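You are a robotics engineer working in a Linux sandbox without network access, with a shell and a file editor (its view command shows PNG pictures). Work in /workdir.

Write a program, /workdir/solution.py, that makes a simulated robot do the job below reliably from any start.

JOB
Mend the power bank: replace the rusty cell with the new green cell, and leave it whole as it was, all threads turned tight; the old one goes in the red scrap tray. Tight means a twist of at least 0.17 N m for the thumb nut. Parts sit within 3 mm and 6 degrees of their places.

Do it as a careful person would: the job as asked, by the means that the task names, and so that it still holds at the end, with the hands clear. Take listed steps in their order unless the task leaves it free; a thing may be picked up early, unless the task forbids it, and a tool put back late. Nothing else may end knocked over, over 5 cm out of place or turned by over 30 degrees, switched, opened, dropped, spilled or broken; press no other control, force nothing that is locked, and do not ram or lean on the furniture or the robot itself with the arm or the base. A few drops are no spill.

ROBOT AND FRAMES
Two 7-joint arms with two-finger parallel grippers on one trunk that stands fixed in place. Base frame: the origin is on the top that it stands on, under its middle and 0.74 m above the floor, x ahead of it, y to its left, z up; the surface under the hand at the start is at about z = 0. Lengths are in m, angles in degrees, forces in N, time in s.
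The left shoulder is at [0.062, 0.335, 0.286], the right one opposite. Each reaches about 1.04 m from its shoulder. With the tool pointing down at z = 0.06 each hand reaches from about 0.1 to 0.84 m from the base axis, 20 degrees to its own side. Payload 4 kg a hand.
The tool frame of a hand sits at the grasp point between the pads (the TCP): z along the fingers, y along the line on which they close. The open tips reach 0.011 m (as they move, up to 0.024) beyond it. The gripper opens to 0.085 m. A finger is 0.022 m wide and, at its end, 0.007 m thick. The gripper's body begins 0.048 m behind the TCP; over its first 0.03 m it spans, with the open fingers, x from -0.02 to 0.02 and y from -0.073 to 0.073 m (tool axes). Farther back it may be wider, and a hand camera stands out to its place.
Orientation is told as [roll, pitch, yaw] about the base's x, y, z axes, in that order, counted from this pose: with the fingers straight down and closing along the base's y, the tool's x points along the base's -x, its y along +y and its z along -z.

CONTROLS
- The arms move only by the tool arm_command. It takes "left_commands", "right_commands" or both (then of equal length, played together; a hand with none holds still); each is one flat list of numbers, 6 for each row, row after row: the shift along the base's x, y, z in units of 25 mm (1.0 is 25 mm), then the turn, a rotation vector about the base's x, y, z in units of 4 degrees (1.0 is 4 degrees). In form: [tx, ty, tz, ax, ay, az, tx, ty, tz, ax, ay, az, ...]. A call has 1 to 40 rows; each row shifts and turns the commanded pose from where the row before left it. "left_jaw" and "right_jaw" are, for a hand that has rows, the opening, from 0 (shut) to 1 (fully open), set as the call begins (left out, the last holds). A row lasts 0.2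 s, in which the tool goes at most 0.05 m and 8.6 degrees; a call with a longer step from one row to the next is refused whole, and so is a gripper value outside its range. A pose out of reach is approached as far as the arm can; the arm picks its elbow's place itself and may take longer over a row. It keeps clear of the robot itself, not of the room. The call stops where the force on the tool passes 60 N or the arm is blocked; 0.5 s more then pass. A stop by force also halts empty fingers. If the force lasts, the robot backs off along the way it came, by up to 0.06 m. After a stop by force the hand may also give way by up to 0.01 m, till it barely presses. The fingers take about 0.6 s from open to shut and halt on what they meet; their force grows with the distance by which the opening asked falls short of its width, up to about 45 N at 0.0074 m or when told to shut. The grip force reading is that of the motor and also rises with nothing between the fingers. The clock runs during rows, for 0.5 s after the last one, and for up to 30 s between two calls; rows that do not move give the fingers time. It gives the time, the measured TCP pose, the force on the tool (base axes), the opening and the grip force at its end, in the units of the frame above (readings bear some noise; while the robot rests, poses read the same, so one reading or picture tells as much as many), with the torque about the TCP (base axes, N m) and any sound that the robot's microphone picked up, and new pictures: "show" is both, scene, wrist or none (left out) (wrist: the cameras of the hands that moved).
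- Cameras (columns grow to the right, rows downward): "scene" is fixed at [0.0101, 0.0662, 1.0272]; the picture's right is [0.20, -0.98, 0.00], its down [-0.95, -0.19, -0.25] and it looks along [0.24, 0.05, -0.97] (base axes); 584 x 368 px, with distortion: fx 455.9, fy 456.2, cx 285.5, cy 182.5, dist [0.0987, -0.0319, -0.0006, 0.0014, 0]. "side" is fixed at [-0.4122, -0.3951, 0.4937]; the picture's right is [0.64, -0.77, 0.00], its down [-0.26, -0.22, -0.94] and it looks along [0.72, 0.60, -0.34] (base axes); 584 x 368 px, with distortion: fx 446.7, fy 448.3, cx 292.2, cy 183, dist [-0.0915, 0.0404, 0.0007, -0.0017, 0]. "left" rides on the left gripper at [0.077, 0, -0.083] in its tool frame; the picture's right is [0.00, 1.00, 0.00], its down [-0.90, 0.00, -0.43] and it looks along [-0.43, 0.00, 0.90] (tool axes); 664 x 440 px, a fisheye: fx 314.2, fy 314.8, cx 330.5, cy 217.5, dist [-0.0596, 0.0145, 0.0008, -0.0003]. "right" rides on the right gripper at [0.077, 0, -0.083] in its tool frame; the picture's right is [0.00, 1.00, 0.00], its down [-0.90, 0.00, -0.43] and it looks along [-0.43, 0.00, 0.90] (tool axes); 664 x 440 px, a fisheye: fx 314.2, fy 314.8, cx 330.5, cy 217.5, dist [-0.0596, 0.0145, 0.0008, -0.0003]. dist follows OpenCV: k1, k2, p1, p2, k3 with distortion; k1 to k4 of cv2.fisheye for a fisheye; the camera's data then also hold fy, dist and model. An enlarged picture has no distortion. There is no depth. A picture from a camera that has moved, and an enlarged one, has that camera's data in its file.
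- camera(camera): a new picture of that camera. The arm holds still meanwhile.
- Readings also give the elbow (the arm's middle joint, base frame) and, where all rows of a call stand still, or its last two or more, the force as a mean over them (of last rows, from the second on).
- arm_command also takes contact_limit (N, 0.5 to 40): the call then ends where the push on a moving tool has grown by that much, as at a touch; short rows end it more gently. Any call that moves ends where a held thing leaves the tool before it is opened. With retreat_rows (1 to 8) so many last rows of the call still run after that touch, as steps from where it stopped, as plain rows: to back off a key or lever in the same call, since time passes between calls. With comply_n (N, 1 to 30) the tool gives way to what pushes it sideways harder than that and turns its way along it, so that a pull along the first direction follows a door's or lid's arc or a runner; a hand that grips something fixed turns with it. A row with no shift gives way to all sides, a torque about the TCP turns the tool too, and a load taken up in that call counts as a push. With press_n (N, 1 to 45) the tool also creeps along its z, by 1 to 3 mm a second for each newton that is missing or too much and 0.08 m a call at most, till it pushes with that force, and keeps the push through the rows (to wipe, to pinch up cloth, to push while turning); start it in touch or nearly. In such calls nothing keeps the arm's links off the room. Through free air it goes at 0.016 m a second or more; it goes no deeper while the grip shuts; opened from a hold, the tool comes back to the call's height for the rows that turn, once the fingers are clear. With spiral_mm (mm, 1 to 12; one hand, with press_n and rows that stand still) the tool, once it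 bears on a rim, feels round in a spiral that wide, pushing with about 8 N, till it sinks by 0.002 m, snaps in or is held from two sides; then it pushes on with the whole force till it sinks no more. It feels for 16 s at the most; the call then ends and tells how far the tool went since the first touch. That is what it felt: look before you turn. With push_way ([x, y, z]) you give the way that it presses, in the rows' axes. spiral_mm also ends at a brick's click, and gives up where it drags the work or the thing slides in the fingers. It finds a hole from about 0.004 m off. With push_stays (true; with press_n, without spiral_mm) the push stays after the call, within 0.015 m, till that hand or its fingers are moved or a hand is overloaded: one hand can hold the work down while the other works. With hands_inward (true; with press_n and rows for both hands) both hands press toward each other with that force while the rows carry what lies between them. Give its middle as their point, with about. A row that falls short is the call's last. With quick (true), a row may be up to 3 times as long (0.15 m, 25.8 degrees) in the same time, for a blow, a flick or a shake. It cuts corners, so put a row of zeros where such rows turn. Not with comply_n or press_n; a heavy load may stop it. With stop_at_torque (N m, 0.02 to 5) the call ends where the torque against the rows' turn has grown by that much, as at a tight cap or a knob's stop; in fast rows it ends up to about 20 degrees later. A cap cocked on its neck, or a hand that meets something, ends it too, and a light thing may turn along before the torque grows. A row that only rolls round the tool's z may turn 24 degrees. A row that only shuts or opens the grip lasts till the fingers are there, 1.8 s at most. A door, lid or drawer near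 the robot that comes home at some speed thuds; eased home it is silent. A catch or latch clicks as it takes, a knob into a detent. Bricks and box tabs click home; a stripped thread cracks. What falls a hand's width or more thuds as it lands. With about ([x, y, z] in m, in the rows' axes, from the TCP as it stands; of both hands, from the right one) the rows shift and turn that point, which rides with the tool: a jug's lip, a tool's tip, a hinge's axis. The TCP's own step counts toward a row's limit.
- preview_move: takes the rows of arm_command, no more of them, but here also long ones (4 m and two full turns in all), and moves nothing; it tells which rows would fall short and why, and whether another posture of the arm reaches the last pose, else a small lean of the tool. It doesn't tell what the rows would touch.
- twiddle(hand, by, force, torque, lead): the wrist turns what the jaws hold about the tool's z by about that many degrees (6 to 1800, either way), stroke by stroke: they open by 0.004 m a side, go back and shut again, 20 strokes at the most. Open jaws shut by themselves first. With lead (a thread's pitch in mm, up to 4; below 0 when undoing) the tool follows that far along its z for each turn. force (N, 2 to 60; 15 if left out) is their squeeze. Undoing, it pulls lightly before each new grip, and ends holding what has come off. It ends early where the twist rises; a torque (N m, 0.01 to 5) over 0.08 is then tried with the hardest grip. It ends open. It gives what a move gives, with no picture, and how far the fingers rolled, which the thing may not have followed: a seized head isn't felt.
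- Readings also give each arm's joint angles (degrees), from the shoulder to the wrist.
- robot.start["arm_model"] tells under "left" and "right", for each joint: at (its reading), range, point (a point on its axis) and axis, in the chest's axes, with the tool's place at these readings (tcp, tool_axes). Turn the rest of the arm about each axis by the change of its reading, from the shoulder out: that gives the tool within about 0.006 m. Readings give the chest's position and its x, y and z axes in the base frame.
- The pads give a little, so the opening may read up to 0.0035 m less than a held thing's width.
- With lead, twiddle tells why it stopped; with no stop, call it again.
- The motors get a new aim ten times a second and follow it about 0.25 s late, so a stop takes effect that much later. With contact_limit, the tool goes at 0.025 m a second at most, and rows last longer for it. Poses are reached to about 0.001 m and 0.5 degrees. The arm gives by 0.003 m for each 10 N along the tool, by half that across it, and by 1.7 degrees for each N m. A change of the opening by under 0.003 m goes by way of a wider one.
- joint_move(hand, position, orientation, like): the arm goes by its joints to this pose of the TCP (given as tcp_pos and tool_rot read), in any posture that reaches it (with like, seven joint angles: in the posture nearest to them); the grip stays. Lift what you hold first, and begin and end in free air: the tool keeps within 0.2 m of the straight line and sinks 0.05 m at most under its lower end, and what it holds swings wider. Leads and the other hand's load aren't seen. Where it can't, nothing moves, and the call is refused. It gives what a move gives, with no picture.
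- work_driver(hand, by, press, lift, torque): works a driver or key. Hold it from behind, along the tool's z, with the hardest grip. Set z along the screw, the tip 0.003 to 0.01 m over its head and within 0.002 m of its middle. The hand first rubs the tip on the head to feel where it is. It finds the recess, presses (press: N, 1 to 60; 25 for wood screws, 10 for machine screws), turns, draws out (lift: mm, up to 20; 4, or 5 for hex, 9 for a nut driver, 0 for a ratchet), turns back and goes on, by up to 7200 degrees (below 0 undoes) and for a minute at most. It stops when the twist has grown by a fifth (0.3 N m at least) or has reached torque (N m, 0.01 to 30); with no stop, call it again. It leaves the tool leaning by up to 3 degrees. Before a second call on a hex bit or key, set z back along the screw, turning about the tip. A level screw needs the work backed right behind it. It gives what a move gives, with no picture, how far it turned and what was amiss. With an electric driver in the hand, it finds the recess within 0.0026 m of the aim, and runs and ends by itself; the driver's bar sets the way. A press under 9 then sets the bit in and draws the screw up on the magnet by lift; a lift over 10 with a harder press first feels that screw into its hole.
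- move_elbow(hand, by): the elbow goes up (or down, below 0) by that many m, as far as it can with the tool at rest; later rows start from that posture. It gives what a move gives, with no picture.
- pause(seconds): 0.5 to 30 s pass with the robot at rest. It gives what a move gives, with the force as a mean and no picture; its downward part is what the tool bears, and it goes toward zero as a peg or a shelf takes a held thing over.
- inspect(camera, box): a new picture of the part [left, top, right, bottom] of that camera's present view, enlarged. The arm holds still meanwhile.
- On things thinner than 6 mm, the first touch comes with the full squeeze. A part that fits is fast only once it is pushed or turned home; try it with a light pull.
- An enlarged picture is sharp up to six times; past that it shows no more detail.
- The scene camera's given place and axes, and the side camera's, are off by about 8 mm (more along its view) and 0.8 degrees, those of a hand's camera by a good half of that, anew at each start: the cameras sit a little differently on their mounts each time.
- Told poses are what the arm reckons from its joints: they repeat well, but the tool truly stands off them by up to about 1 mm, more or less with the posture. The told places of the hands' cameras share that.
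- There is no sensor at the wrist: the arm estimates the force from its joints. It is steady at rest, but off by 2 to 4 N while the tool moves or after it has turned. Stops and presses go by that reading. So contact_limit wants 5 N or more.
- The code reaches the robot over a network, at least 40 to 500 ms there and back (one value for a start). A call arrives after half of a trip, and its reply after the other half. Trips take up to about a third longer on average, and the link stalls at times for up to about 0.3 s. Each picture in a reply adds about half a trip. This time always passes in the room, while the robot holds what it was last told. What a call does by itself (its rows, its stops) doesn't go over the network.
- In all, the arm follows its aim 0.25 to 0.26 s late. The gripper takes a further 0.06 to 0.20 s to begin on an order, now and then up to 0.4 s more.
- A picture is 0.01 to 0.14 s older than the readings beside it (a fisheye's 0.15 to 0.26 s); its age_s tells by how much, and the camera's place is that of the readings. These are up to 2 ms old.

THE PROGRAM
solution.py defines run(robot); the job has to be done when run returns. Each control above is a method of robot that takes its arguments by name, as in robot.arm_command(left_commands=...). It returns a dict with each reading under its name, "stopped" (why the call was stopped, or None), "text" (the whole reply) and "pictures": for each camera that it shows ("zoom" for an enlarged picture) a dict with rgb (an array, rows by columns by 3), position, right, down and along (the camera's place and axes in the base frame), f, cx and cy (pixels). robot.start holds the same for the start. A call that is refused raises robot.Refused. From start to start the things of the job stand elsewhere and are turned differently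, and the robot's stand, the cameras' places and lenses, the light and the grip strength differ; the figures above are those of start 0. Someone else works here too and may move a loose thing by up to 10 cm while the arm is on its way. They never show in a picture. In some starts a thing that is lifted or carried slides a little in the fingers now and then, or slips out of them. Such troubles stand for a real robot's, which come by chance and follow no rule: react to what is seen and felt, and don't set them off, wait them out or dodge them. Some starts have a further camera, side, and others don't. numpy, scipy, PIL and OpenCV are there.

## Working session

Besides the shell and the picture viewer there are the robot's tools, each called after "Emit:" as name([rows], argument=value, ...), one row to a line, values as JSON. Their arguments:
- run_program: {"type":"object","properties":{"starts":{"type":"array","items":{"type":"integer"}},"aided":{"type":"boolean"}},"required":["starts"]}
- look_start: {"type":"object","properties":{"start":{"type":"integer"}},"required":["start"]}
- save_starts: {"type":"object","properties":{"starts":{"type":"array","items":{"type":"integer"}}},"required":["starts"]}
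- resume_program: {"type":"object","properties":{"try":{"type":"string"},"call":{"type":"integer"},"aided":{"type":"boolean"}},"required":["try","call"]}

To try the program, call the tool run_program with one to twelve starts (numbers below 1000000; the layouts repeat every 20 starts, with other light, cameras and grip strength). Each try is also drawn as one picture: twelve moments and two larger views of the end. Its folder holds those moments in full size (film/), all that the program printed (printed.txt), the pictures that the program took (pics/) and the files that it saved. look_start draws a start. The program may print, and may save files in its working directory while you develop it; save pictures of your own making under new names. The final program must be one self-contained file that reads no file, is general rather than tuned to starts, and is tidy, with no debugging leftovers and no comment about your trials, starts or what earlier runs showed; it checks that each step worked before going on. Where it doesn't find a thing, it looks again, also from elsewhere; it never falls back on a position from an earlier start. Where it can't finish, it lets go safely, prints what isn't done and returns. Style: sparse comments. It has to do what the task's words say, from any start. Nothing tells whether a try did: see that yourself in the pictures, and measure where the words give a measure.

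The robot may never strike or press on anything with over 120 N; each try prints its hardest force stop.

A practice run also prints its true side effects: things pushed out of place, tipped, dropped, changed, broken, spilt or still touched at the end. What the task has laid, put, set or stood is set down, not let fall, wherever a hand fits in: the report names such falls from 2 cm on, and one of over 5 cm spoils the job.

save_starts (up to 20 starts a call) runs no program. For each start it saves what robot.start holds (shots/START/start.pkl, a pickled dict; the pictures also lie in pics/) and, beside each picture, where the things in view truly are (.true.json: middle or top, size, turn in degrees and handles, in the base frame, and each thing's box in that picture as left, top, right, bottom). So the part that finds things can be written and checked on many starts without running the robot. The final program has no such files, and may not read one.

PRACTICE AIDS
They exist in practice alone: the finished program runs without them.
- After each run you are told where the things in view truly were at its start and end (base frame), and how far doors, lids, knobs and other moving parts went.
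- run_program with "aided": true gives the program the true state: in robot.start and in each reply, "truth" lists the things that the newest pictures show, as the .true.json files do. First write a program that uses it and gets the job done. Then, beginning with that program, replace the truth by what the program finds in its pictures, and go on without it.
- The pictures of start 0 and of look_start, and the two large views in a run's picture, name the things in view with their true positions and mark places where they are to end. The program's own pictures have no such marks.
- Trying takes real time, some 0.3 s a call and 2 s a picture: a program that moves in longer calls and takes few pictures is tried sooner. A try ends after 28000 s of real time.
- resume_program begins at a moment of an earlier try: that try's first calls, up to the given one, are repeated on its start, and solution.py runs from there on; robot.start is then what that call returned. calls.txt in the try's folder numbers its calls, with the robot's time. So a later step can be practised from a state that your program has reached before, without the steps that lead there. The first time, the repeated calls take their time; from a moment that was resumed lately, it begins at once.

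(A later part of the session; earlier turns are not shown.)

```bash
cd /workdir && cat src/4_work.py | tail -n +261
```

```text
def hood_grip(lean, turn):
    """A leaning hand takes the hood by the end that it comes from."""
    return backed(pose((np.sign(lean) * .058, 0, 0), spin('y', lean) @ spin('z', turn) @ DOWN), HOOD.rise)


def board_grip(lean, turn):
    aim = pose((0, 0, BOARD.pivot), spin('z', turn) @ spin('y', lean) @ DOWN)
    return tips_above(backed(aim, BOARD.rise - BOARD.pivot), .0023)


def half_way_rests(kind):
    """Ways to rest between two quarter turns, each with the grip that sets the thing straight from there."""
    if kind is HOOD:
        return [(spin('y', -90 * end), hood_grip(45 * end, 90 - 90 * end)) for end in (1, -1)]
    return [(LYING, pose((0, 0, kind.pivot), spin('y', -60)) @ pose((0, 0, .02), DOWN))] if kind.round else []


class Carrier(Scout):
    """Takes things up and sets them down."""

    def awkwardness(self, hand, space, tool, opening):
        over_table = apply(tool, BODY_BALLS[:, :3])[:, 2] - BODY_BALLS[:, 3]
        if over_table.min() < .008 or not (hand.reaches(tool) and hand.reaches(backed(tool, .07))):
            return np.inf
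        body, fingers, _ = np.split(self.clearances(space, tool, opening), np.cumsum([len(BODY_BALLS), 6]))
        crowding = 1e4 * np.sum(np.maximum(.025 - np.r_[body, fingers], 0) ** 2) + 2000 * np.maximum(-body, 0).sum()
        stretch = 50 * max(abs(norm(hand.wrist(tool)) - .48) - .18, 0)
        leaning = (lean_of(tool) / 14) ** 2 + 4 * (lean_of(tool) > 8)
        twisting = (hand.twist(tool) / 110) ** 2 + max(abs(hand.twist(tool)) - 125, 0) / 2
        return crowding + stretch + leaning + twisting + 30 * hand.mishaps_near(tool)

    def changeover(self, hand):
        return 0 if hand is self.hand else 8 if hand.eye.calibrated else 60

    def round_grips(self, thing):
        kind, axis = thing.kind, thing.pose[:3, 2]
        toppled = 8 < tilt(thing.pose) < 172
        hemmed_in = kind is not NUT and self.on_bank(thing.pose)
        turns = bearing(axis if toppled else self.bank[:, 0]) + np.arange(0, 360, 180 if toppled or hemmed_in else 15)
        pivots = {kind.pivot, -kind.pivot} if tilt(thing.pose) > 45 else [kind.pivot]
        for turn, pivot, lean in product(turns, pivots, (0, -15, 15, -30, 30, -45, 45)):
            heading = spin('z', turn)
            slope = np.degrees(np.arctan2(axis @ heading[:, 0], axis[2]))
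            frame = pose(thing.pose[:3, 3], heading @ spin('y', slope))
            aim = pose(apply(frame, (0, 0, pivot)), heading @ spin('y', lean) @ DOWN)
            grip = inv(frame) @ tips_above(backed(aim, kind.rise - kind.pivot), thing.bottom + .002)
            yield frame, tips_above(grip, .002 - resting_height(kind)) if abs(slope) < 120 else grip

    def grips(self, thing):
        """Ways to grip the thing: its own frame, and the tool's pose in that frame."""
        if thing.kind is HOOD:
            return [(thing.pose, pose(axes=spin('x', roll)) @ hood_grip(lean, turn))
                    for roll, lean, turn in product(range(0, 360, 90), range(-75, 76, 15), (0, 180))]
        if thing.kind is BOARD:
            return [(thing.pose, board_grip(*way)) for way in product(range(-30, 31, 15), range(0, 360, 90))]
        return self.round_grips(thing)

    def best_grip(self, thing, goals):
        """The hand, the thing's frame and the tool's pose on it that suit both taking and putting it."""
        kind, space, cleared = thing.kind, self.space(thing), self.space(thing, self.tray)
        options = [(self.awkwardness(hand, space, frame @ grip, kind.opening(grip)) + self.changeover(hand)
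                    + 30 * needs_new_grip(thing, grip), hand, frame, grip)
                   for frame, grip in self.grips(thing) for hand in self.hands]
        lowest, best = np.inf, None
        for cost, hand, frame, grip in sorted(options, key=lambda option: option[0]):
            for extra, goal in goals:
                if cost + extra < lowest:
                    total = cost + extra + self.awkwardness(hand, cleared, goal @ grip, kind.opening(grip))
                    if total < lowest:
                        lowest, best = total, (hand, frame, grip)
        return best

    def choose_grip(self, thing, goals):
        """Change to the hand that is best for the thing; gives the tool's pose on it."""
        for _ in range(8):
            if not (best := self.best_grip(thing, goals)):
                raise Trouble(f'the {thing.name} or its place is out of reach')
            hand, thing.pose, grip = best
            self.use(hand)
            if hand.gets_to(thing.pose @ grip):
                break
            hand.mishaps.append(thing.pose @ grip)
        return grip

    def open_to(self, opening):
        self.hand.lift(LOWEST_TRAVEL)
        self.hand.jaws(opening)

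    def close_on(self, thing, tool):
        hand = self.hand
        hover = backed(tool, thing.top + .036 - tool[2, 3])
        if norm(np.cross(hand.tool[:3, 3] - tool[:3, 3], tool[:3, 2])) > .015:
            self.travel(backed(hover, .01))
        hand.align(hover)
        if hand.touch(tool, 9) and hand.tool[2, 3] > tool[2, 3] + .003:
            hand.mishaps.append(tool)
            raise Trouble(f'the fingers met something over the {thing.name}')
        hand.jaws(0)
        if abs(hand.opening - thing.kind.width(inv(thing.pose) @ tool) + .001) > .004:
            raise Trouble(f'the fingers missed the {thing.name}')

    def take_hold(self, thing, hold):
        self.load, self.hold, self.hand.held_width = thing, hold, self.hand.opening
        self.hold[1, 3] = 0

    def take(self, thing, goals):
        """Grip the thing in a way that suits one of the goals; gives whether it was where it was thought to be."""
        grip = self.choose_grip(thing, goals)
        self.open_to(thing.kind.opening(grip))
        if not self.locate(thing, thing.pose @ grip):
            self.check_neighbours(thing)
            return False
        self.close_on(thing, thing.pose @ grip)
        self.take_hold(thing, inv(self.hand.tool) @ thing.pose)
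        return True

    def fetch(self, thing, goals):
        """Take the thing for one of the goals; one that lies awry is first set straight, by quarter turns."""
        for _ in range(8):
            straight = thing is self.rusty or thing.settled and tilt(thing.pose) < 45
            ready = straight and self.best_grip(thing, goals)
            if self.take(thing, goals if ready else self.waiting_places(thing)):
                if ready and not needs_new_grip(thing, self.hold):
                    return
                self.set_aside()
        raise Trouble(f'the {thing.name} does not stay put')

    @property
    def carried(self):
        return self.hand.tool @ self.hold

    def raise_load(self):
        """Lift the load straight off what it rests on."""
        hand = self.hand
        height = BANK_TOP + .012 if self.on_bank(self.carried) else .03
        rise = height - apply(self.carried, self.load.kind.solid)[:, 2].min()
        if rise > .002 and (stopped := hand.touch(shifted(hand.tool, z=rise), 20)):
            raise Trouble(f'the {self.load.name} does not come away: {stopped}')

    def check_hold(self):
        """See how the load sits in the fingers; gives the picture, with the load blanked out."""
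        kind, view = self.load.kind, self.look()
        close = self.hand.zoom(view, self.carried[:3, 3], 1.2 * kind.size) if kind.round else view
        marks = HELD_CELL if kind in (CELL, RUSTY) else kind.marks
        spread = np.array((.002, .0005, .003, 0, 4, 0) if kind.round else (.003, .001, .003, .7, 4, 1))
        (step, still), (slide, slid) = [
            fit([close], marks, lambda step: [view.tool @ nudged(self.hold, step)], spread * share, .008 * share)
            for share in (.15, 1)]
        if slid > max(still + .08, .38):
            self.hold = nudged(self.hold, slide)
        elif still > .3:
            self.hold = nudged(self.hold, step)
        view.cover(kind.solid * 1.15, self.carried)
        return view

    def bring(self, goal, clearance):
        """Carry the load to that height over its goal; gives a picture from there."""
        self.raise_load()
        self.travel(shifted(goal, z=clearance) @ inv(self.hold))
        return self.check_hold()

    def gap(self, goal):
        return self.carried[2, 3] - goal[2, 3]

    def let_go(self, goal):
        hand, thing = self.hand, self.load
        hand.jaws(hand.opening + GAPE)
        self.load, thing.settled = None, True
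        self.note(thing, goal)
        hand.move(backed(hand.tool, max(thing.top + .04 - hand.tool[2, 3], .03)), .012)

    def choose_goal(self, goals):
        space, hand = self.space(self.tray), self.hand
        costs = [extra + self.awkwardness(hand, space, goal @ inv(self.hold), hand.opening + GAPE)
                 + abs(wrap(turn_of(goal @ inv(self.hold)) - turn_of(hand.tool))) / 180 for extra, goal in goals]
        if min(costs) == np.inf:
            raise Trouble(f'the place for the {self.load.name} is out of reach')
        return goals[int(np.argmin(costs))][1]

    def lower(self, goal):
        """Set the load down at the goal that it hangs over."""
        hand = self.hand
        hand.move(shifted(goal, z=self.gap(goal)) @ inv(self.hold), .012)
        if not hand.touch(shifted(goal, z=-.008) @ inv(self.hold), 6, .004) or abs(self.gap(goal)) > .007:
            self.room.fill(apply(goal, self.load.kind.solid), .07)
            raise Trouble(f'the {self.load.name} did not come to rest')
        self.let_go(goal)

    def set_aside(self):
        goal = self.choose_goal(self.waiting_places(self.load))
        self.bring(goal, .04)
        self.lower(goal)

    def waiting_places(self, thing):
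        """Poses on bare table near the bank for a thing to wait at, with a cost each."""
        kind, space = thing.kind, self.space(thing)
        grid = np.stack(np.meshgrid(np.arange(.08, .6, .02), np.arange(-.45, .46, .02), [0]), -1).reshape(-1, 3)
        off_range = [abs(norm((grid - hand.shoulder)[:, :2], axis=1) - .47) for hand in self.hands]
        remote = 5 * norm(grid - self.bank[:3, 3], axis=1) + 10 * np.maximum(np.array(off_range) - .15, 0).sum(axis=0)
        remote += 8 * (space(np.linspace(self.bank[:3, 3], grid, 16) + (0, 0, .17)).min(axis=0) < .04)
        length, width, _ = kind.solid.max(0)
        footprint = box(np.linspace(-length, length, 9), np.linspace(-width, width, 3), [0])
        turns = [0] if kind.round else range(0, 180, 30)
        room = np.array([space(grid[:, None] + footprint @ spin('z', turn).T).min(axis=1) for turn in turns])
        cost = remote + 3000 * np.maximum(.06 - room, 0) ** 2
        best = {index for off in off_range
                for index in sorted(zip(*np.nonzero((room > .02) & (off < .2))), key=cost.__getitem__)[:24]}
        if not best:
            raise Trouble(f'there is no room for the {thing.name}')
        places = [(cost[i, j], pose(grid[j] + (0, 0, resting_height(kind)), spin('z', turns[i] + more)))
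                  for i, j in sorted(best) for more in range(0, 360, 30 if kind.round else 180)]
        if tilt(thing.pose) > 45:
            for j, turn, (axes, grip) in product({j for _, j in best}, range(0, 360, 30), half_way_rests(kind)):
                frame = pose(grid[j] + (0, 0, resting_height(kind, axes)), spin('z', turn) @ axes)
                sequel = self.awkwardness(self.hand, space, frame @ grip, kind.opening(grip))
                places.append((cost[:, j].min() + 35 + sequel, frame))
        return places

    def recover(self):
        """After trouble: set down what is still held, get the hand clear, and see how the load came to lie."""
        hand, thing = self.hand, self.load
        if thing and hand.holding:
            self.set_aside()
        elif hand:
            if thing:
                spot = (*self.carried[:2, 3], resting_height(thing.kind))
                thing.pose, self.load = pose(spot, spin('z', bearing(self.carried[:, 0]))), None
            hand.jaws(min(max(hand.opening + GAPE, .036), .085))
            hand.lift(max(hand.tool[2, 3], BANK_TOP + .04), .015)
        if thing:
            hand.jaws(.085)
            self.search(thing)
            self.check_neighbours(thing)
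```

```bash
cd /workdir && cat src/5_job.py; cat dev/build.py; cat dev/off.py; cat dev/log.py
```

```text
# ---------------------------------------------------------------- the job

STROKE = 220
TIGHT = .27
NUT_ENTRY = .0048
NUT_OPENING = NUT.opening(pose())
RUSTY_SHARE = .3
TRIES = 10


class Job(Carrier):
    slot = None

    def seat(self, kind, along=0.):
        return self.bank @ pose((along, 0, kind.seat))

    def find_parts(self):
        self.use(self.hands[0])
        views = self.survey()
        if self.bank is None:
            pictures = self.calibrate(views, HOOD.seat)
            self.room = Room()
            for view in pictures:
                self.room.carve(view)
            self.bank = shifted(self.hood.pose, z=-HOOD.seat)
            self.room.cap(self.hood.corners, .03, BANK_TOP)
            self.board.pose = self.seat(BOARD)
            for nut, side in zip(self.nuts, (1, -1)):
                nut.pose = self.seat(NUT, side * STUD_OFFSET)
        self.search(self.tray, views)
        self.search(self.cell, views)

    # ------------------------------------------------------------ opening

    def turn_nut(self, degrees, strokes, grip):
        """Turn the gripped nut in long strokes of the wrist; ends open."""
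        hand = self.hand
        axis = hand.tool
        for stroke in range(strokes):
            if stroke:
                hand.roll(-degrees)
                hand.move(shifted(axis, z=stroke * degrees / 360 * THREAD_PITCH_MM / 1000))
                hand.jaws(grip)
            hand.roll(degrees)
            hand.jaws(.033)

    def over_stud(self, frame, twist):
        return downward(frame[:3, 3] + (0, 0, NUT.rise), bearing(frame[:3, 3] - self.hand.shoulder) + twist)

    def on_stud(self, nut):
        return any(norm((nut.pose - self.seat(NUT, side * STUD_OFFSET))[:3, 3]) < .007 for side in (1, -1))

    def grip_on_stud(self, nut, twist):
        space = self.space(nut)
        self.use(min(self.hands, key=lambda hand: self.changeover(hand) + self.awkwardness(
            hand, space, downward(nut.pose[:3, 3] + (0, 0, NUT.rise), bearing(nut.pose[:3, 3] - hand.shoulder)),
            NUT_OPENING)))
        self.open_to(NUT_OPENING)
        if not self.locate(nut, self.over_stud(nut.pose, twist)):
            raise Trouble(f'the {nut.name} is not on its stud')
        self.close_on(nut, self.over_stud(nut.pose, twist))

    def unscrew(self, nut):
        if not self.on_stud(nut):
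            return self.lay_aside(nut)
        self.grip_on_stud(nut, -STROKE / 2)
        hand = self.hand
        self.turn_nut(STROKE, 8, 0)
        hand.roll(-STROKE / 2)
        for _ in range(3):
            if 'come off' in (hand.call('twiddle', hand=hand.side, by=-900, lead=-THREAD_PITCH_MM, force=25) or ''):
                break
        else:
            raise Trouble(f'the {nut.name} does not come off')
        hand.jaws(0)
        self.take_hold(nut, inv(pose((0, 0, NUT.rise), DOWN)))
        self.set_aside()

    def lay_aside(self, thing):
        for _ in range(4):
            if thing.settled and thing.bottom < .01:
                return
            if self.take(thing, self.waiting_places(thing)):
                return self.set_aside()
        raise Trouble(f'the {thing.name} does not stay put')

    # ------------------------------------------------------------ the cells

    def read_cells(self):
        """Measure the bank by its cells' white rings; gives the pictures and the rings' heights by slot."""
        ends = [self.seat(CELL) @ pose((0, 0, CELL.rise), spin('z', turn) @ DOWN) for turn in (0, 180)]
        self.hand.lift(LOWEST_TRAVEL)
        self.hand.jaws(.06)
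        views = self.close_views(min(ends, key=lambda tool: abs(self.hand.twist(tool))), BANK_TOP - .01, .05)
        rings = {}
        for slot in range(-2, 3):
            expected = self.bank @ pose((slot * CELL_PITCH, 0, CELL_TOP - .001))
            frame, quality = refine(views, [(RING, 'white')], expected, (.002, .002, .002, 0, 0, 0), .004)
            if quality.min() > .55:
                rings[slot] = frame[:3, 3]
        if len(rings) < 3:
            raise Trouble('the cells are not to be seen')
        direction, centre = np.polyfit(list(rings), list(rings.values()), 1)
        self.bank = pose(centre * (1, 1, 0), spin('z', bearing(direction)))
        return views, {slot: ring[2] for slot, ring in rings.items()}

    def rust_by_slot(self):
        views, _ = self.read_cells()
        top = lathe((.003, CELL_TOP), (.006, CELL_TOP))
        return {slot: np.nanmean([view.share('rust', apply(self.bank, top + (slot * CELL_PITCH, 0, 0)))
                                  for view in views]) for slot in range(-2, 3)}

    @property
    def socket(self):
        return self.seat(CELL, self.slot * CELL_PITCH)

    def locate(self, thing, tool):
        """A cell that stands in the socket is measured by its neighbours."""
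        if thing.kind not in (CELL, RUSTY) or apart(thing.pose, self.socket) > .005 or thing.top > CELL_TOP + .02:
            return super().locate(thing, tool)
        self.read_cells()
        thing.pose = pose((*self.socket[:2, 3], thing.pose[2, 3]), thing.pose[:3, :3])
        self.open_to(thing.kind.opening(pose()))
        self.travel(backed(tool, BANK_TOP + .04 - tool[2, 3]))
        return True

    def search(self, thing, views=()):
        """A cell that was lost over the socket may have dropped into it."""
        if thing.kind in (CELL, RUSTY) and self.slot is not None and apart(thing.pose, self.socket) < .04:
            if self.rust_by_slot()[self.slot] > RUSTY_SHARE if thing is self.rusty else self.socket_filled():
                thing.pose, thing.settled = self.socket, True
                return
        super().search(thing, views)

    def socket_filled(self):
        _, heights = self.read_cells()
        return abs(heights.get(self.slot, 0) - np.median(list(heights.values()))) < .002

    def find_rusty_cell(self):
        rust = self.rust_by_slot()
        slot = max(rust, key=rust.get)
        if rust[slot] < RUSTY_SHARE:
            raise Trouble('no cell looks rusty')
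        self.slot = slot
        self.rusty.pose = self.socket

    def tray_places(self):
        floor = self.tray.pose @ pose((0, 0, TRAY_FLOOR - resting_height(TRAY)))
        standing = [(20 * np.hypot(x, y), floor @ pose((x, y, resting_height(RUSTY)), spin('z', turn)))
                    for x in (-.03, 0, .03) for y in (-.015, 0, .015) for turn in range(0, 360, 30)]
        lying = [(3, floor @ pose((0, 0, resting_height(RUSTY, LYING)), spin('z', turn) @ spin('y', slope)))
                 for turn in (0, 180) for slope in (90, -90)]
        return standing + lying

    def in_tray(self, thing):
        return np.all(abs(apply(inv(self.tray.pose), thing.corners)[:, :2]) < TRAY.solid.max(0)[:2])

    def scrap_rusty_cell(self):
        if self.in_tray(self.rusty):
            return
        self.fetch(self.rusty, self.tray_places())
        for _ in range(3):
            goal = self.choose_goal(self.tray_places())
            if self.confirm(self.tray, [self.bring(goal, .04)]):
                break
        else:
            raise Trouble('the tray does not keep its place')
        grip = inv(self.hold)
        self.lower(goal)
        self.locate(self.rusty, goal @ grip)
        if not self.in_tray(self.rusty):
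            raise Trouble('the rusty cell is not in the tray')

    def fit_on(self, goal, entry, slack, spacing, aside=0.):
        """Lower the load into its seat; where it catches at the entry height, try again round about."""
        hand, thing = self.hand, self.load
        clearance = BANK_TOP + .012 - apply(goal, thing.kind.solid)[:, 2].min()
        offsets = [spin('z', angle) @ (spacing, 0, 0) for angle in (0, 180, 60, 240, 120, 300)]
        for offset in [np.zeros(3)] * 2 + offsets:
            self.bring(shifted(goal, *self.bank[:3, 1] * aside), clearance)
            aim = shifted(goal, *offset)
            hand.move(shifted(aim, z=clearance) @ inv(self.hold))
            if hand.touch(shifted(aim, z=entry + .005) @ inv(self.hold), 10):
                continue
            hand.align(shifted(aim, z=entry + .005) @ inv(self.hold))
            if not thing.kind.round:
                hand.touch(shifted(hand.tool, z=-.011), 10, .003)
                self.check_hold()
                if tilt(self.carried) > 2 or self.gap(goal) > entry - .002:
                    continue
            hand.touch(shifted(hand.tool, z=-self.gap(goal) - .005), 10, .004)
            if self.gap(goal) < slack:
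                return
        raise Trouble(f'the {thing.name} does not go into its place')

    def insert_cell(self):
        def sockets():
            return [(0, self.socket @ pose(axes=spin('z', turn))) for turn in (0, 180)]

        if tilt(self.cell.pose) < 45:
            self.choose_grip(self.cell, sockets())
        if self.socket_filled() and apart(self.cell.pose, self.socket) < .005:
            return
        self.fetch(self.cell, sockets())
        goal = self.choose_goal(sockets())
        self.fit_on(goal, .036, .016, .0018, aside=.022)
        self.let_go(goal)
        if not self.socket_filled():
            self.cell.pose = shifted(goal, z=.008)
            raise Trouble('the new cell does not stand home in its socket')

    # ------------------------------------------------------------ closing

    def put_back(self, thing, entry, slack):
        goal = self.seat(thing.kind)
        self.fetch(thing, [(0, goal)])
        self.fit_on(goal, entry, slack, .0013)
        self.let_go(goal)
        views = self.close_views(goal @ inv(self.hold), thing.top, .03)
        thing.pose, quality = refine(views, thing.kind.marks, goal, (.002, .002, .004, 2, 2, 1), .007)
        if quality.min() < .45 or abs(thing.pose[2, 3] - goal[2, 3]) > .0025 or tilt(thing.pose) > 1.5:
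            raise Trouble(f'the {thing.name} does not lie home')

    def find_stud(self, seat):
        """The nut's seat, corrected by enlarged pictures of the stud taken past the held nut."""
        hand, views = self.hand, []
        for back in .03, 0:
            view = self.look_from(shifted(seat, z=.04) @ inv(self.hold) @ pose((-back, 0, 0)))
            views.append(hand.zoom(view, seat[:3, 3], .012))
        tip, quality = refine(views, [(STUD, 'bare')], pose((*seat[:2, 3], STUD_TOP)), (.001, .001, .0004, 0, 0, 0), .002)
        return pose((*tip[:2, 3], NUT.seat), seat[:3, :3]) if quality.min() > .4 else seat

    def set_on_stud(self, nut, side):
        seat = self.seat(NUT, side * STUD_OFFSET)
        self.fetch(nut, [(0, seat @ pose(axes=spin('z', turn))) for turn in range(0, 360, 90)])
        hand = self.hand
        goal = self.over_stud(seat, STROKE / 2) @ pose((0, 0, NUT.rise), DOWN)
        self.bring(goal, .045)
        goal = self.find_stud(goal)
        self.check_hold()
        hand.align(shifted(goal, z=NUT_ENTRY + .009) @ inv(self.hold))
        hand.touch(shifted(hand.tool, z=-.014), 6, .003)
        if self.gap(goal) > NUT_ENTRY + .002:
            hand.send([np.zeros(6)] * 2, press_n=8, spiral_mm=4)
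        if abs(self.gap(goal) - NUT_ENTRY) > .0025:
            raise Trouble(f'the {nut.name} does not go onto its stud')
        self.load, nut.pose = None, goal

    def screw_on(self, nut, side):
        if self.on_stud(nut):
            self.grip_on_stud(nut, STROKE / 2)
        else:
            self.set_on_stud(nut, side)
        hand = self.hand
        self.turn_nut(-STROKE, 8, .02)
        hand.roll(STROKE / 2)
        for _ in range(3):
            stopped = hand.call('twiddle', hand=hand.side, by=720, lead=THREAD_PITCH_MM, torque=TIGHT, force=15)
            if stopped and 'torque' in stopped:
                break
        else:
            raise Trouble(f'the {nut.name} does not come tight')
        hand.jaws(NUT_OPENING)
        hand.lift(BANK_TOP + .04, .012)
        views = self.close_views(self.over_stud(nut.pose, 0), BANK_TOP, .055)
        nut.pose, quality = refine(views, NUT.marks, nut.pose, (.002, .002, .004, 0, 0, 0), .006)
        if quality.min() < .3 or nut.pose[2, 3] > NUT.seat + .0035:
            raise Trouble(f'the {nut.name} does not sit down on the hood')

    # ------------------------------------------------------------ all of it

    def steps(self):
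        first, second = self.nuts
        return [('find the parts', self.find_parts),
                ('take off the first nut', lambda: self.unscrew(first)),
                ('take off the second nut', lambda: self.unscrew(second)),
                ('lift off the hood', lambda: self.lay_aside(self.hood)),
                ('lift off the contact board', lambda: self.lay_aside(self.board)),
                ('find the rusty cell', self.find_rusty_cell),
                ('put the rusty cell in the tray', self.scrap_rusty_cell),
                ('put in the new cell', self.insert_cell),
                ('put back the contact board', lambda: self.put_back(self.board, .026, .008)),
                ('put back the hood', lambda: self.put_back(self.hood, .012, .003)),
                ('tighten the first nut', lambda: self.screw_on(first, 1)),
                ('tighten the second nut', lambda: self.screw_on(second, -1))]

    def persist(self, name, step, failures):
        """Do a step, recovering from trouble; gives whether it was done."""
        for attempt in range(TRIES):
            try:
                if attempt:
                    self.recover()
                step()
                return True
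            except failures as trouble:
                print(f'Trying to {name}: {trouble}')
        return False

    def withdraw(self):
        if self.hand:
            self.hand.lift(.25)


def run(robot):
    job, failures = Job(robot), (Trouble, robot.Refused)
    steps = job.steps()
    while steps and job.persist(*steps[0], failures):
        steps.pop(0)
    if steps:
        print('Not done:', ', '.join(name for name, _ in steps))
        job.persist('let go', job.recover, failures)
    job.persist('get the hands clear', job.withdraw, failures)
#!/usr/bin/env python3
"""build.py [final] | [from=runs/X:idx] [until=N] [exp=file]"""
import sys,glob,pickle,base64,zlib,subprocess,os
os.chdir('/workdir')
a=dict(x.split('=') if '=' in x else (x,1) for x in sys.argv[1:])
s=''.join(open(f).read() for f in sorted(glob.glob('src/[1-9]_*.py')))
if 'final' not in a:
    s+=open('dev/harness.py').read()
    if 'from' in a:
        d,i=a['from'].split(':'); raw=open(f'{d}/state_{i}.pkl','rb').read(); st=pickle.loads(raw)
        s+=f"import base64 as _b,zlib as _z\n_STATE=_pk.loads(_z.decompress(_b.b64decode({base64.b64encode(zlib.compress(raw))!r})))\n"
        L=[l.split() for l in open(d+'/calls.txt')]
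        print('resume',d,'n',st['n'],'t',st['time'],[' '.join(l[:4]) for l in L if l[0].isdigit() and abs(float(l[1])-st['time'])<.25])
    if 'until' in a: s+=f"_UNTIL={a['until']}\n"
    if 'hazard' in a: s+=f"_HAZARD={a['hazard']}; _SEED={a.get('seed',0)}; _MAXSLIPS={a.get('slips',4)}\n"
    if 'exp' in a: s+=open(a['exp']).read()
open('solution.py','w').write(s)
subprocess.run([sys.executable,'-c','import solution'],check=True); print(s.count('\n'),'lines')
import sys,pickle,glob,numpy as np,cv2
sys.path.insert(0,'/workdir/dev')
from log import load
exec(open('/workdir/dev/vt.py').read())
for _f in sorted(glob.glob('/workdir/src/[45]_*.py')): exec(open(_f).read())
class Fake: pass
def job_at(d,i):
    st=pickle.load(open(f'{d}/state_{i}.pkl','rb')); L=load(d)
    rd=[o for n,name,k,o in L if n<=st['n'] and 'right_tcp_pos' in o][-1]
    r=Fake(); r.start={**st['start'],**rd}; job=Job(r)
    for t,dd in zip(job.things,st['things']): t.__dict__.update(dd)
    job.room.height=st['height']; job.bank=st['bank']; job.slot=st['slot']; job.hand=job.hands[st['hand']]
    for h,dd in zip(job.hands,st['hands']): h.eye.__dict__.update(dd['eye']); h.parked=dd['parked']
    job.use=lambda hand: setattr(job,'hand',hand)
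    return job
import pickle,sys,numpy as np
def load(d):
    out=[]
    with open(d+'/log.pkl','rb') as f:
        while True:
            try: out.append(pickle.load(f))
            except EOFError: return out
if __name__=='__main__':
    L=load(sys.argv[1]); a=int(sys.argv[2]) if len(sys.argv)>2 else 0; b=int(sys.argv[3]) if len(sys.argv)>3 else 10**6
    h='right'
    for n,name,k,o in L:
        if 'left_commands' in k or k.get('hand')=='left': h='left'
        if 'right_commands' in k or k.get('hand')=='right': h='right'
        if not a<=n<=b: continue
        c=k.get(h+'_commands'); s=''
        if c: c=np.reshape(c,(-1,6)); s=f'{len(c)}r {np.round(c.sum(0)*[25,25,25,4,4,4],1).tolist()}'
        x={p:(round(q,3) if isinstance(q,float) else q) for p,q in k.items() if not p.endswith('commands')}
        if h+'_tcp_pos' in o and name not in('camera','inspect'): print(n,o['time'],name[:7],s,x or '','>',o[h+'_tcp_pos'],o[h+'_tool_rot'],'F',o[h+'_contact_force'],'w',o[h+'_grip_width'],np.round(o[h+'_joint angles']).astype(int).tolist(),(o['stopped'] or '')[:70])
        else: print(n,name)
```

```bash
cd /workdir && cat dev/harness.py; ls runs/030_start102; tail -60 runs/030_start102/out.txt | cut -c1-220
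```

```text
# ================= dev harness =================
import pickle as _pk, traceback as _tb, time as _time, sys as _sys
np.set_printoptions(suppress=True,linewidth=200)
_REC=None
class Rec:
    def __init__(s, r):
        s.r=r; s.start=r.start; s.Refused=r.Refused; s.n=0; s.t=r.start.get('time',0); s.truth=[]; s.left=None; s.slips=0; s.rng=np.random.default_rng(int(abs(sum(r.start['right_tcp_pos'])+sum(r.start['left_tcp_pos']))*1e4)+_SEED)
        s.f=open('log.pkl','wb'); s.dump('start',{},r.start)
    def dump(s,name,k,out):
        o={a:b for a,b in out.items() if a!='pictures'}
        o['pictures']={c:{a:(b if a!='rgb' else None) for a,b in p.items()} for c,p in (out.get('pictures') or {}).items()}
        _pk.dump((s.n,name,k,o),s.f); s.f.flush()
        if out.get('truth'): s.truth=out['truth']
        s.t=out.get('time',s.t); st=out.get('stopped') or ''
        if 'spiral_mm' in k: say('spiral:',st,out['text'].split('time:')[0][:400])
        elif (st and 'as much as was asked' not in st) or out.get('heard'): say(f'{name}:',st[:110],out.get('heard') or '')
    def __getattr__(s,name):
        f=getattr(s.r,name)
        def g0(**k):
            out=f(**k); s.n+=1; s.dump(name,k,out); return out
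        def g(**k):
            job=_JOB[0]
            if _HAZARD and name=='arm_command' and job and job.load and job.hand.held_width and 'press_n' not in k:
                h=job.hand.side; rows=k[h+'_commands']; n=len(rows)//6
                if np.any(rows) and s.slips<_MAXSLIPS:
                    if s.left is None: s.left=s.rng.exponential(_HAZARD)
                    if s.left<n*.2:
                        i=max(int(s.left/.2),1); s.left=None; s.slips+=1
                        g0(**{**k,h+'_commands':rows[:6*i]})
                        o=g0(**{h+'_commands':[0]*6,h+'_jaw':(job.hand.held_width+.008)/.085})
                        say('** SLIP',job.load.name,'at',_mm(o[h+'_tcp_pos']))
                        o=g0(**{h+'_commands':[0]*12,h+'_jaw':0.})
                        o['stopped']='the held thing left the tool'
                        return o
                    s.left-=n*.2
            return g0(**k)
        return g
def say(*a): print(f'[{_REC.n} {_REC.t:.0f}s]' if _REC else '',*a)
_NAMES={'hood':'yellow hood','contact board':'board','first thumb nut':'nut','second thumb nut':'nut','new cell':'green cell','rusty cell':'rusty','tray':'red scrap'}
def _mm(v): return np.round(np.asarray(v)*1e3,1)
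def _vs(thing,frame):
    c=[t for t in _REC.truth if _NAMES[thing.name] in t['name'] and 'centre' in t]
    if not c: return ''
    t=min(c,key=lambda t:norm(np.array(t['centre'])-frame[:3,3]))
    return f"err {_mm(frame[:3,3]-t['centre'])} yaw {0 if thing.kind.round else wrap(bearing(frame[:,0])-t['yaw'],180):.1f} Ttilt {t['tilt']}"
_lastq=[None]
def _wrapfn(name,post):
    f=globals()[name]
    def g(*a,**k):
        r=f(*a,**k); post(r,*a,**k); return r
    globals()[name]=g
def _wrap(cls,name,post=None,pre=None):
    if not hasattr(cls,name): return
    f=getattr(cls,name)
    def g(self,*a,**k):
        x=pre(self,*a,**k) if pre else None
        r=f(self,*a,**k)
        if post: post(self,x,r,*a,**k)
        return r
    setattr(cls,name,g)
def _q(r,*a,**k): _lastq[0]=np.round(r[1],2)
_wrapfn('fit',_q)
def _rf(r,views,marks,frame,*a):
    solid=marks[0][0]
    if solid is STUD: say('   stud',_mm(r[0][:3,3]),'moved',_mm(r[0][:3,3]-frame[:3,3]),np.round(r[1],2))
    if solid is NUT.solid and a[0][2]==.004: say('   nut sits',_mm(r[0][:3,3]),np.round(r[1],2))
    if solid is RING: _rings.append(f'{_mm((inv(frame)@r[0])[:3,3])}q{r[1].min():.1f}')
_rings=[]
_wrapfn('refine',_rf)
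def _rc(s,x,r,*a): say('   cells',*_rings,'bank',_mm(s.bank[:2,3]),round(bearing(s.bank[:,0]),2)); _rings.clear()
_wrap(Job,'read_cells',_rc)
_wrap(Scout,'confirm',lambda s,x,r,t,*a,**k: say('   locate',t.name,r,_mm(t.pose[:3,3]),f'{bearing(t.pose[:,0]):.1f} tilt {tilt(t.pose):.1f}',_lastq[0],_vs(t,t.pose)))
_wrap(Job,'search',lambda s,x,r,t,*a,**k: say('   search',t.name,_mm(t.pose[:3,3]),f'{bearing(t.pose[:,0]):.0f} tilt {tilt(t.pose):.0f}',_vs(t,t.pose)))
_wrap(Scout,'calibrate',lambda s,x,r,*a: say('   calib',s.hand.side,np.round(difference(s.hand.eye.mount,pose())*[1e3,1e3,1e3,1,1,1],2),_lastq[0],_vs(s.hood,s.hood.pose)))
_wrap(Carrier,'check_hold',lambda s,x,r,*a,**k: say('   hold',s.load.name,_mm(s.hold[:3,3]),'d',np.round(difference(s.hold,x)*[1e3,1e3,1e3,1,1,1],1),_lastq[0],f'w {s.hand.opening}',_vs(s.load,s.hand.tool@s.hold)),lambda s,*a,**k:s.hold.copy())
_wrap(Carrier,'choose_grip',lambda s,x,r,t,*a,**k: say('   grip',t.name,s.hand.side,f'turn {turn_of(t.pose@r):.0f} lean {180-tilt(t.pose@r):.0f}'))
_wrap(Carrier,'let_go',None,lambda s,g,*a,**k: say('   let go',s.load.name,_mm(g[:3,3]),f'{bearing(g[:,0]):.0f} gap',_mm(s.gap(g))))
_wrap(Hand,'align',lambda s,x,r,g,*a,**k: say('     align',_REC.n-x,np.round(difference(s.tool,g)*[1e3,1e3,1e3,1,1,1],1)),lambda s,*a,**k:_REC.n)
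_wrap(Hand,'touch',lambda s,x,r,g,*a,**k: say('     touch',bool(r),_mm(s.tool[:3,3]-g[:3,3]),'z',_mm(s.tool[2,3]),'F',s.read('contact_force')))
_wrap(Job,'rust_by_slot',lambda s,x,r,*a: say('   rust',np.round(list(r.values()),2)))
_wrap(View,'contrast',lambda s,x,r,*a: say('   contrast',round(r,2)))
_wrap(Scout,'shows_spots',lambda s,x,r,t,f: say('   spots',np.round(f[:3,2],2),round(r,2),_lastq[0]))
_wrap(Scout,'lies_otherwise',lambda s,x,r,*a: say('   otherwise',bool(r)))
def _save(job,idx):
    st=dict(things=[{k:v for k,v in t.__dict__.items() if k!='kind'} for t in job.things],height=job.room.height,bank=job.bank,slot=job.slot,
        hand=job.hands.index(job.hand) if job.hand else None,hands=[dict(eye=h.eye.__dict__,parked=h.parked) for h in job.hands],idx=idx,time=_REC.t,n=_REC.n,
        start={k:v for k,v in _REC.start.items() if k in('arm_model','chest position')})
    _pk.dump(st,open(f'state_{idx}.pkl','wb'))
def _load(job,st):
    for t,d in zip(job.things,st['things']): t.__dict__.update(d)
    job.room.height=st['height']; job.bank=st['bank']; job.slot=st['slot']; job.hand=job.hands[st['hand']]
    for h,d in zip(job.hands,st['hands']): h.eye.__dict__.update(d['eye']); h.parked=d['parked']
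_steps=Job.steps
_JOB=[None]
def _steps2(self):
    _JOB[0]=self
    def w(i,name,f):
        first=[True]
        def g():
            say('==',i,name)
            if first[0]: _save(self,i); first[0]=False
            return f()
        return name,g
    all_=[w(i,*s) for i,s in enumerate(_steps(self))]
    if _STATE: _load(self,_STATE)
    all_=all_[_STATE['idx'] if _STATE else 0:_UNTIL]
    return _EXPERIMENT(self,all_) if _EXPERIMENT else all_
Job.steps=_steps2
_wrap(Carrier,'recover',None,lambda s,*a: say('!! TROUBLE; recover'))
_run=run
def run(robot):
    global _REC
    out=_sys.stdout; _sys.stdout=open('out.txt','w',1); _REC=Rec(robot); t0=_time.time()
    if _STATE: _REC.start={**_STATE['start'],**robot.start}; _REC.n=_STATE['n']
    try: _run(_REC)
    except Exception: print(_tb.format_exc()); print('CRASH',_tb.format_exc().splitlines()[-1],file=out)
    say('end; real',round(_time.time()-t0)); _sys.stdout=out
    for l in open('out.txt'):
        if l.startswith(('Trying','Not done')): print(l[:130].strip())
_HAZARD=0; _MAXSLIPS=4; _SEED=0; _STATE=None; _UNTIL=None; _EXPERIMENT=None
calls.txt
film
film.png
log.pkl
out.txt
pics
printed.txt
solution.py
state_0.pkl
state_1.pkl
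state_10.pkl
state_2.pkl
state_3.pkl
state_4.pkl
state_5.pkl
state_6.pkl
state_7.pkl
state_8.pkl
state_9.pkl
[416 723s]    otherwise False
[416 723s]    locate first thumb nut True [291.6  36.1  12.6] 100.5 tilt 90.0 [0.   0.25] err [ 0.6 -0.9  0.6] yaw 0.0 Ttilt 85
[418 727s]      align 2 [-0.3  0.1  0.2  0.1  0.   0. ]
[419 729s]      touch True [ 4.6 -5.7 10.2] z 39.7 F [3.1, 2.9, 3.6]
Trying to tighten the first nut: the fingers met something over the first thumb nut
[419 729s] !! TROUBLE; recover
[421 733s] == 10 tighten the first nut
[422 733s]    grip first thumb nut right turn -80 lean 45
[434 751s]    locate first thumb nut True [291.2  37.4  12.4] -79.2 tilt 90.0 [1.   0.69] err [0.2 0.4 0.4] yaw 0.0 Ttilt 85
[438 757s]      align 4 [ 1.4  0.4  2.1  0.1 -0.2 -0.2]
[439 758s]      touch True [-1.7 22.  24. ] z 50.5 F [1.3, -1.5, -0.4]
Trying to tighten the first nut: the fingers met something over the first thumb nut
[439 758s] !! TROUBLE; recover
[441 762s] == 10 tighten the first nut
[443 762s]    grip first thumb nut right turn 101 lean 15
[451 776s]    otherwise False
[451 776s]    locate first thumb nut True [291.4  36.4  12.2] 100.8 tilt 90.0 [0.08 0.1 ] err [ 0.4 -0.6  0.2] yaw 0.0 Ttilt 85
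[454 782s]      align 3 [-0.   0.1  0.2 -0.1 -0.1  0. ]
[455 784s]      touch True [ 4.1 -1.4  9.8] z 40.8 F [-0.4, -1.4, 0.4]
Trying to tighten the first nut: the fingers met something over the first thumb nut
[455 784s] !! TROUBLE; recover
[457 787s] == 10 tighten the first nut
[458 787s]    grip first thumb nut right turn 101 lean 15
[466 796s]    otherwise False
[481 823s]    contrast 1.5
[481 823s]    spots [-0.15  0.99  0.  ] 1.1 [0.69]
[485 830s]    contrast 0.05
[485 830s]    spots [ 0.15 -0.99 -0.  ] -0.35 [0.81]
[485 830s]    search first thumb nut [291.4  36.9  12.2] 99 tilt 90 err [ 0.4 -0.1  0.2] yaw 0.0 Ttilt 85
[485 830s]    locate first thumb nut False [291.4  36.9  12.2] 98.7 tilt 90.0 [0.81] err [ 0.4 -0.1  0.2] yaw 0.0 Ttilt 85
[486 830s]    grip first thumb nut right turn -81 lean 45
[495 845s]    otherwise False
[495 845s]    locate first thumb nut True [291.2  37.5  12.2] -79.3 tilt 90.0 [0.87 0.91] err [0.2 0.5 0.2] yaw 0.0 Ttilt 85
[499 851s]      align 4 [ 1.4  0.5  2.2  0.1 -0.1 -0.1]
[500 852s]      touch True [-2.7 24.  26.4] z 52.8 F [3.0, 0.3, 0.6]
Trying to tighten the first nut: the fingers met something over the first thumb nut
[500 852s] !! TROUBLE; recover
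[502 856s] == 10 tighten the first nut
[503 856s]    grip first thumb nut right turn 101 lean 15
[511 870s]    otherwise False
[525 896s]    contrast 1.59
[525 896s]    spots [-0.1  1.   0. ] 1.19 [0.72]
[529 903s]    contrast 0.07
[529 903s]    spots [ 0.1 -1.  -0. ] -0.33 [0.79]
[529 903s]    search first thumb nut [291.4  36.6  12.2] 96 tilt 90 err [ 0.4 -0.4  0.2] yaw 0.0 Ttilt 85
[529 903s]    locate first thumb nut False [291.4  36.6  12.2] 95.5 tilt 90.0 [0.79] err [ 0.4 -0.4  0.2] yaw 0.0 Ttilt 85
[530 903s]    grip first thumb nut right turn 96 lean 30
[541 915s]    otherwise False
[541 915s]    locate first thumb nut True [290.9  37.3  12. ] 99.8 tilt 90.0 [0.54 0.79] err [-0.1  0.3 -0. ] yaw 0.0 Ttilt 85
Trying to tighten the first nut: the right arm fell short
[548 924s] !! TROUBLE; recover
[550 927s] == 10 tighten the first nut
[551 927s]    grip first thumb nut right turn 100 lean 0
[558 935s]    locate first thumb nut True [291.3  37.   12.2] 99.8 tilt 90.0 [0.89 1.  ] err [ 0.3 -0.   0.2] yaw 0.0 Ttilt 85
[560 938s]      align 2 [-0.3 -0.   0.3  0.   0.  -0.3]
[561 940s]      touch True [ 0.4  0.4 24.9] z 56.6 F [-0.8, 0.7, 3.6]
Trying to tighten the first nut: the fingers met something over the first thumb nut
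Not done: tighten the first nut, tighten the second nut
[561 940s] !! TROUBLE; recover
[564 945s] end; real 1221
```

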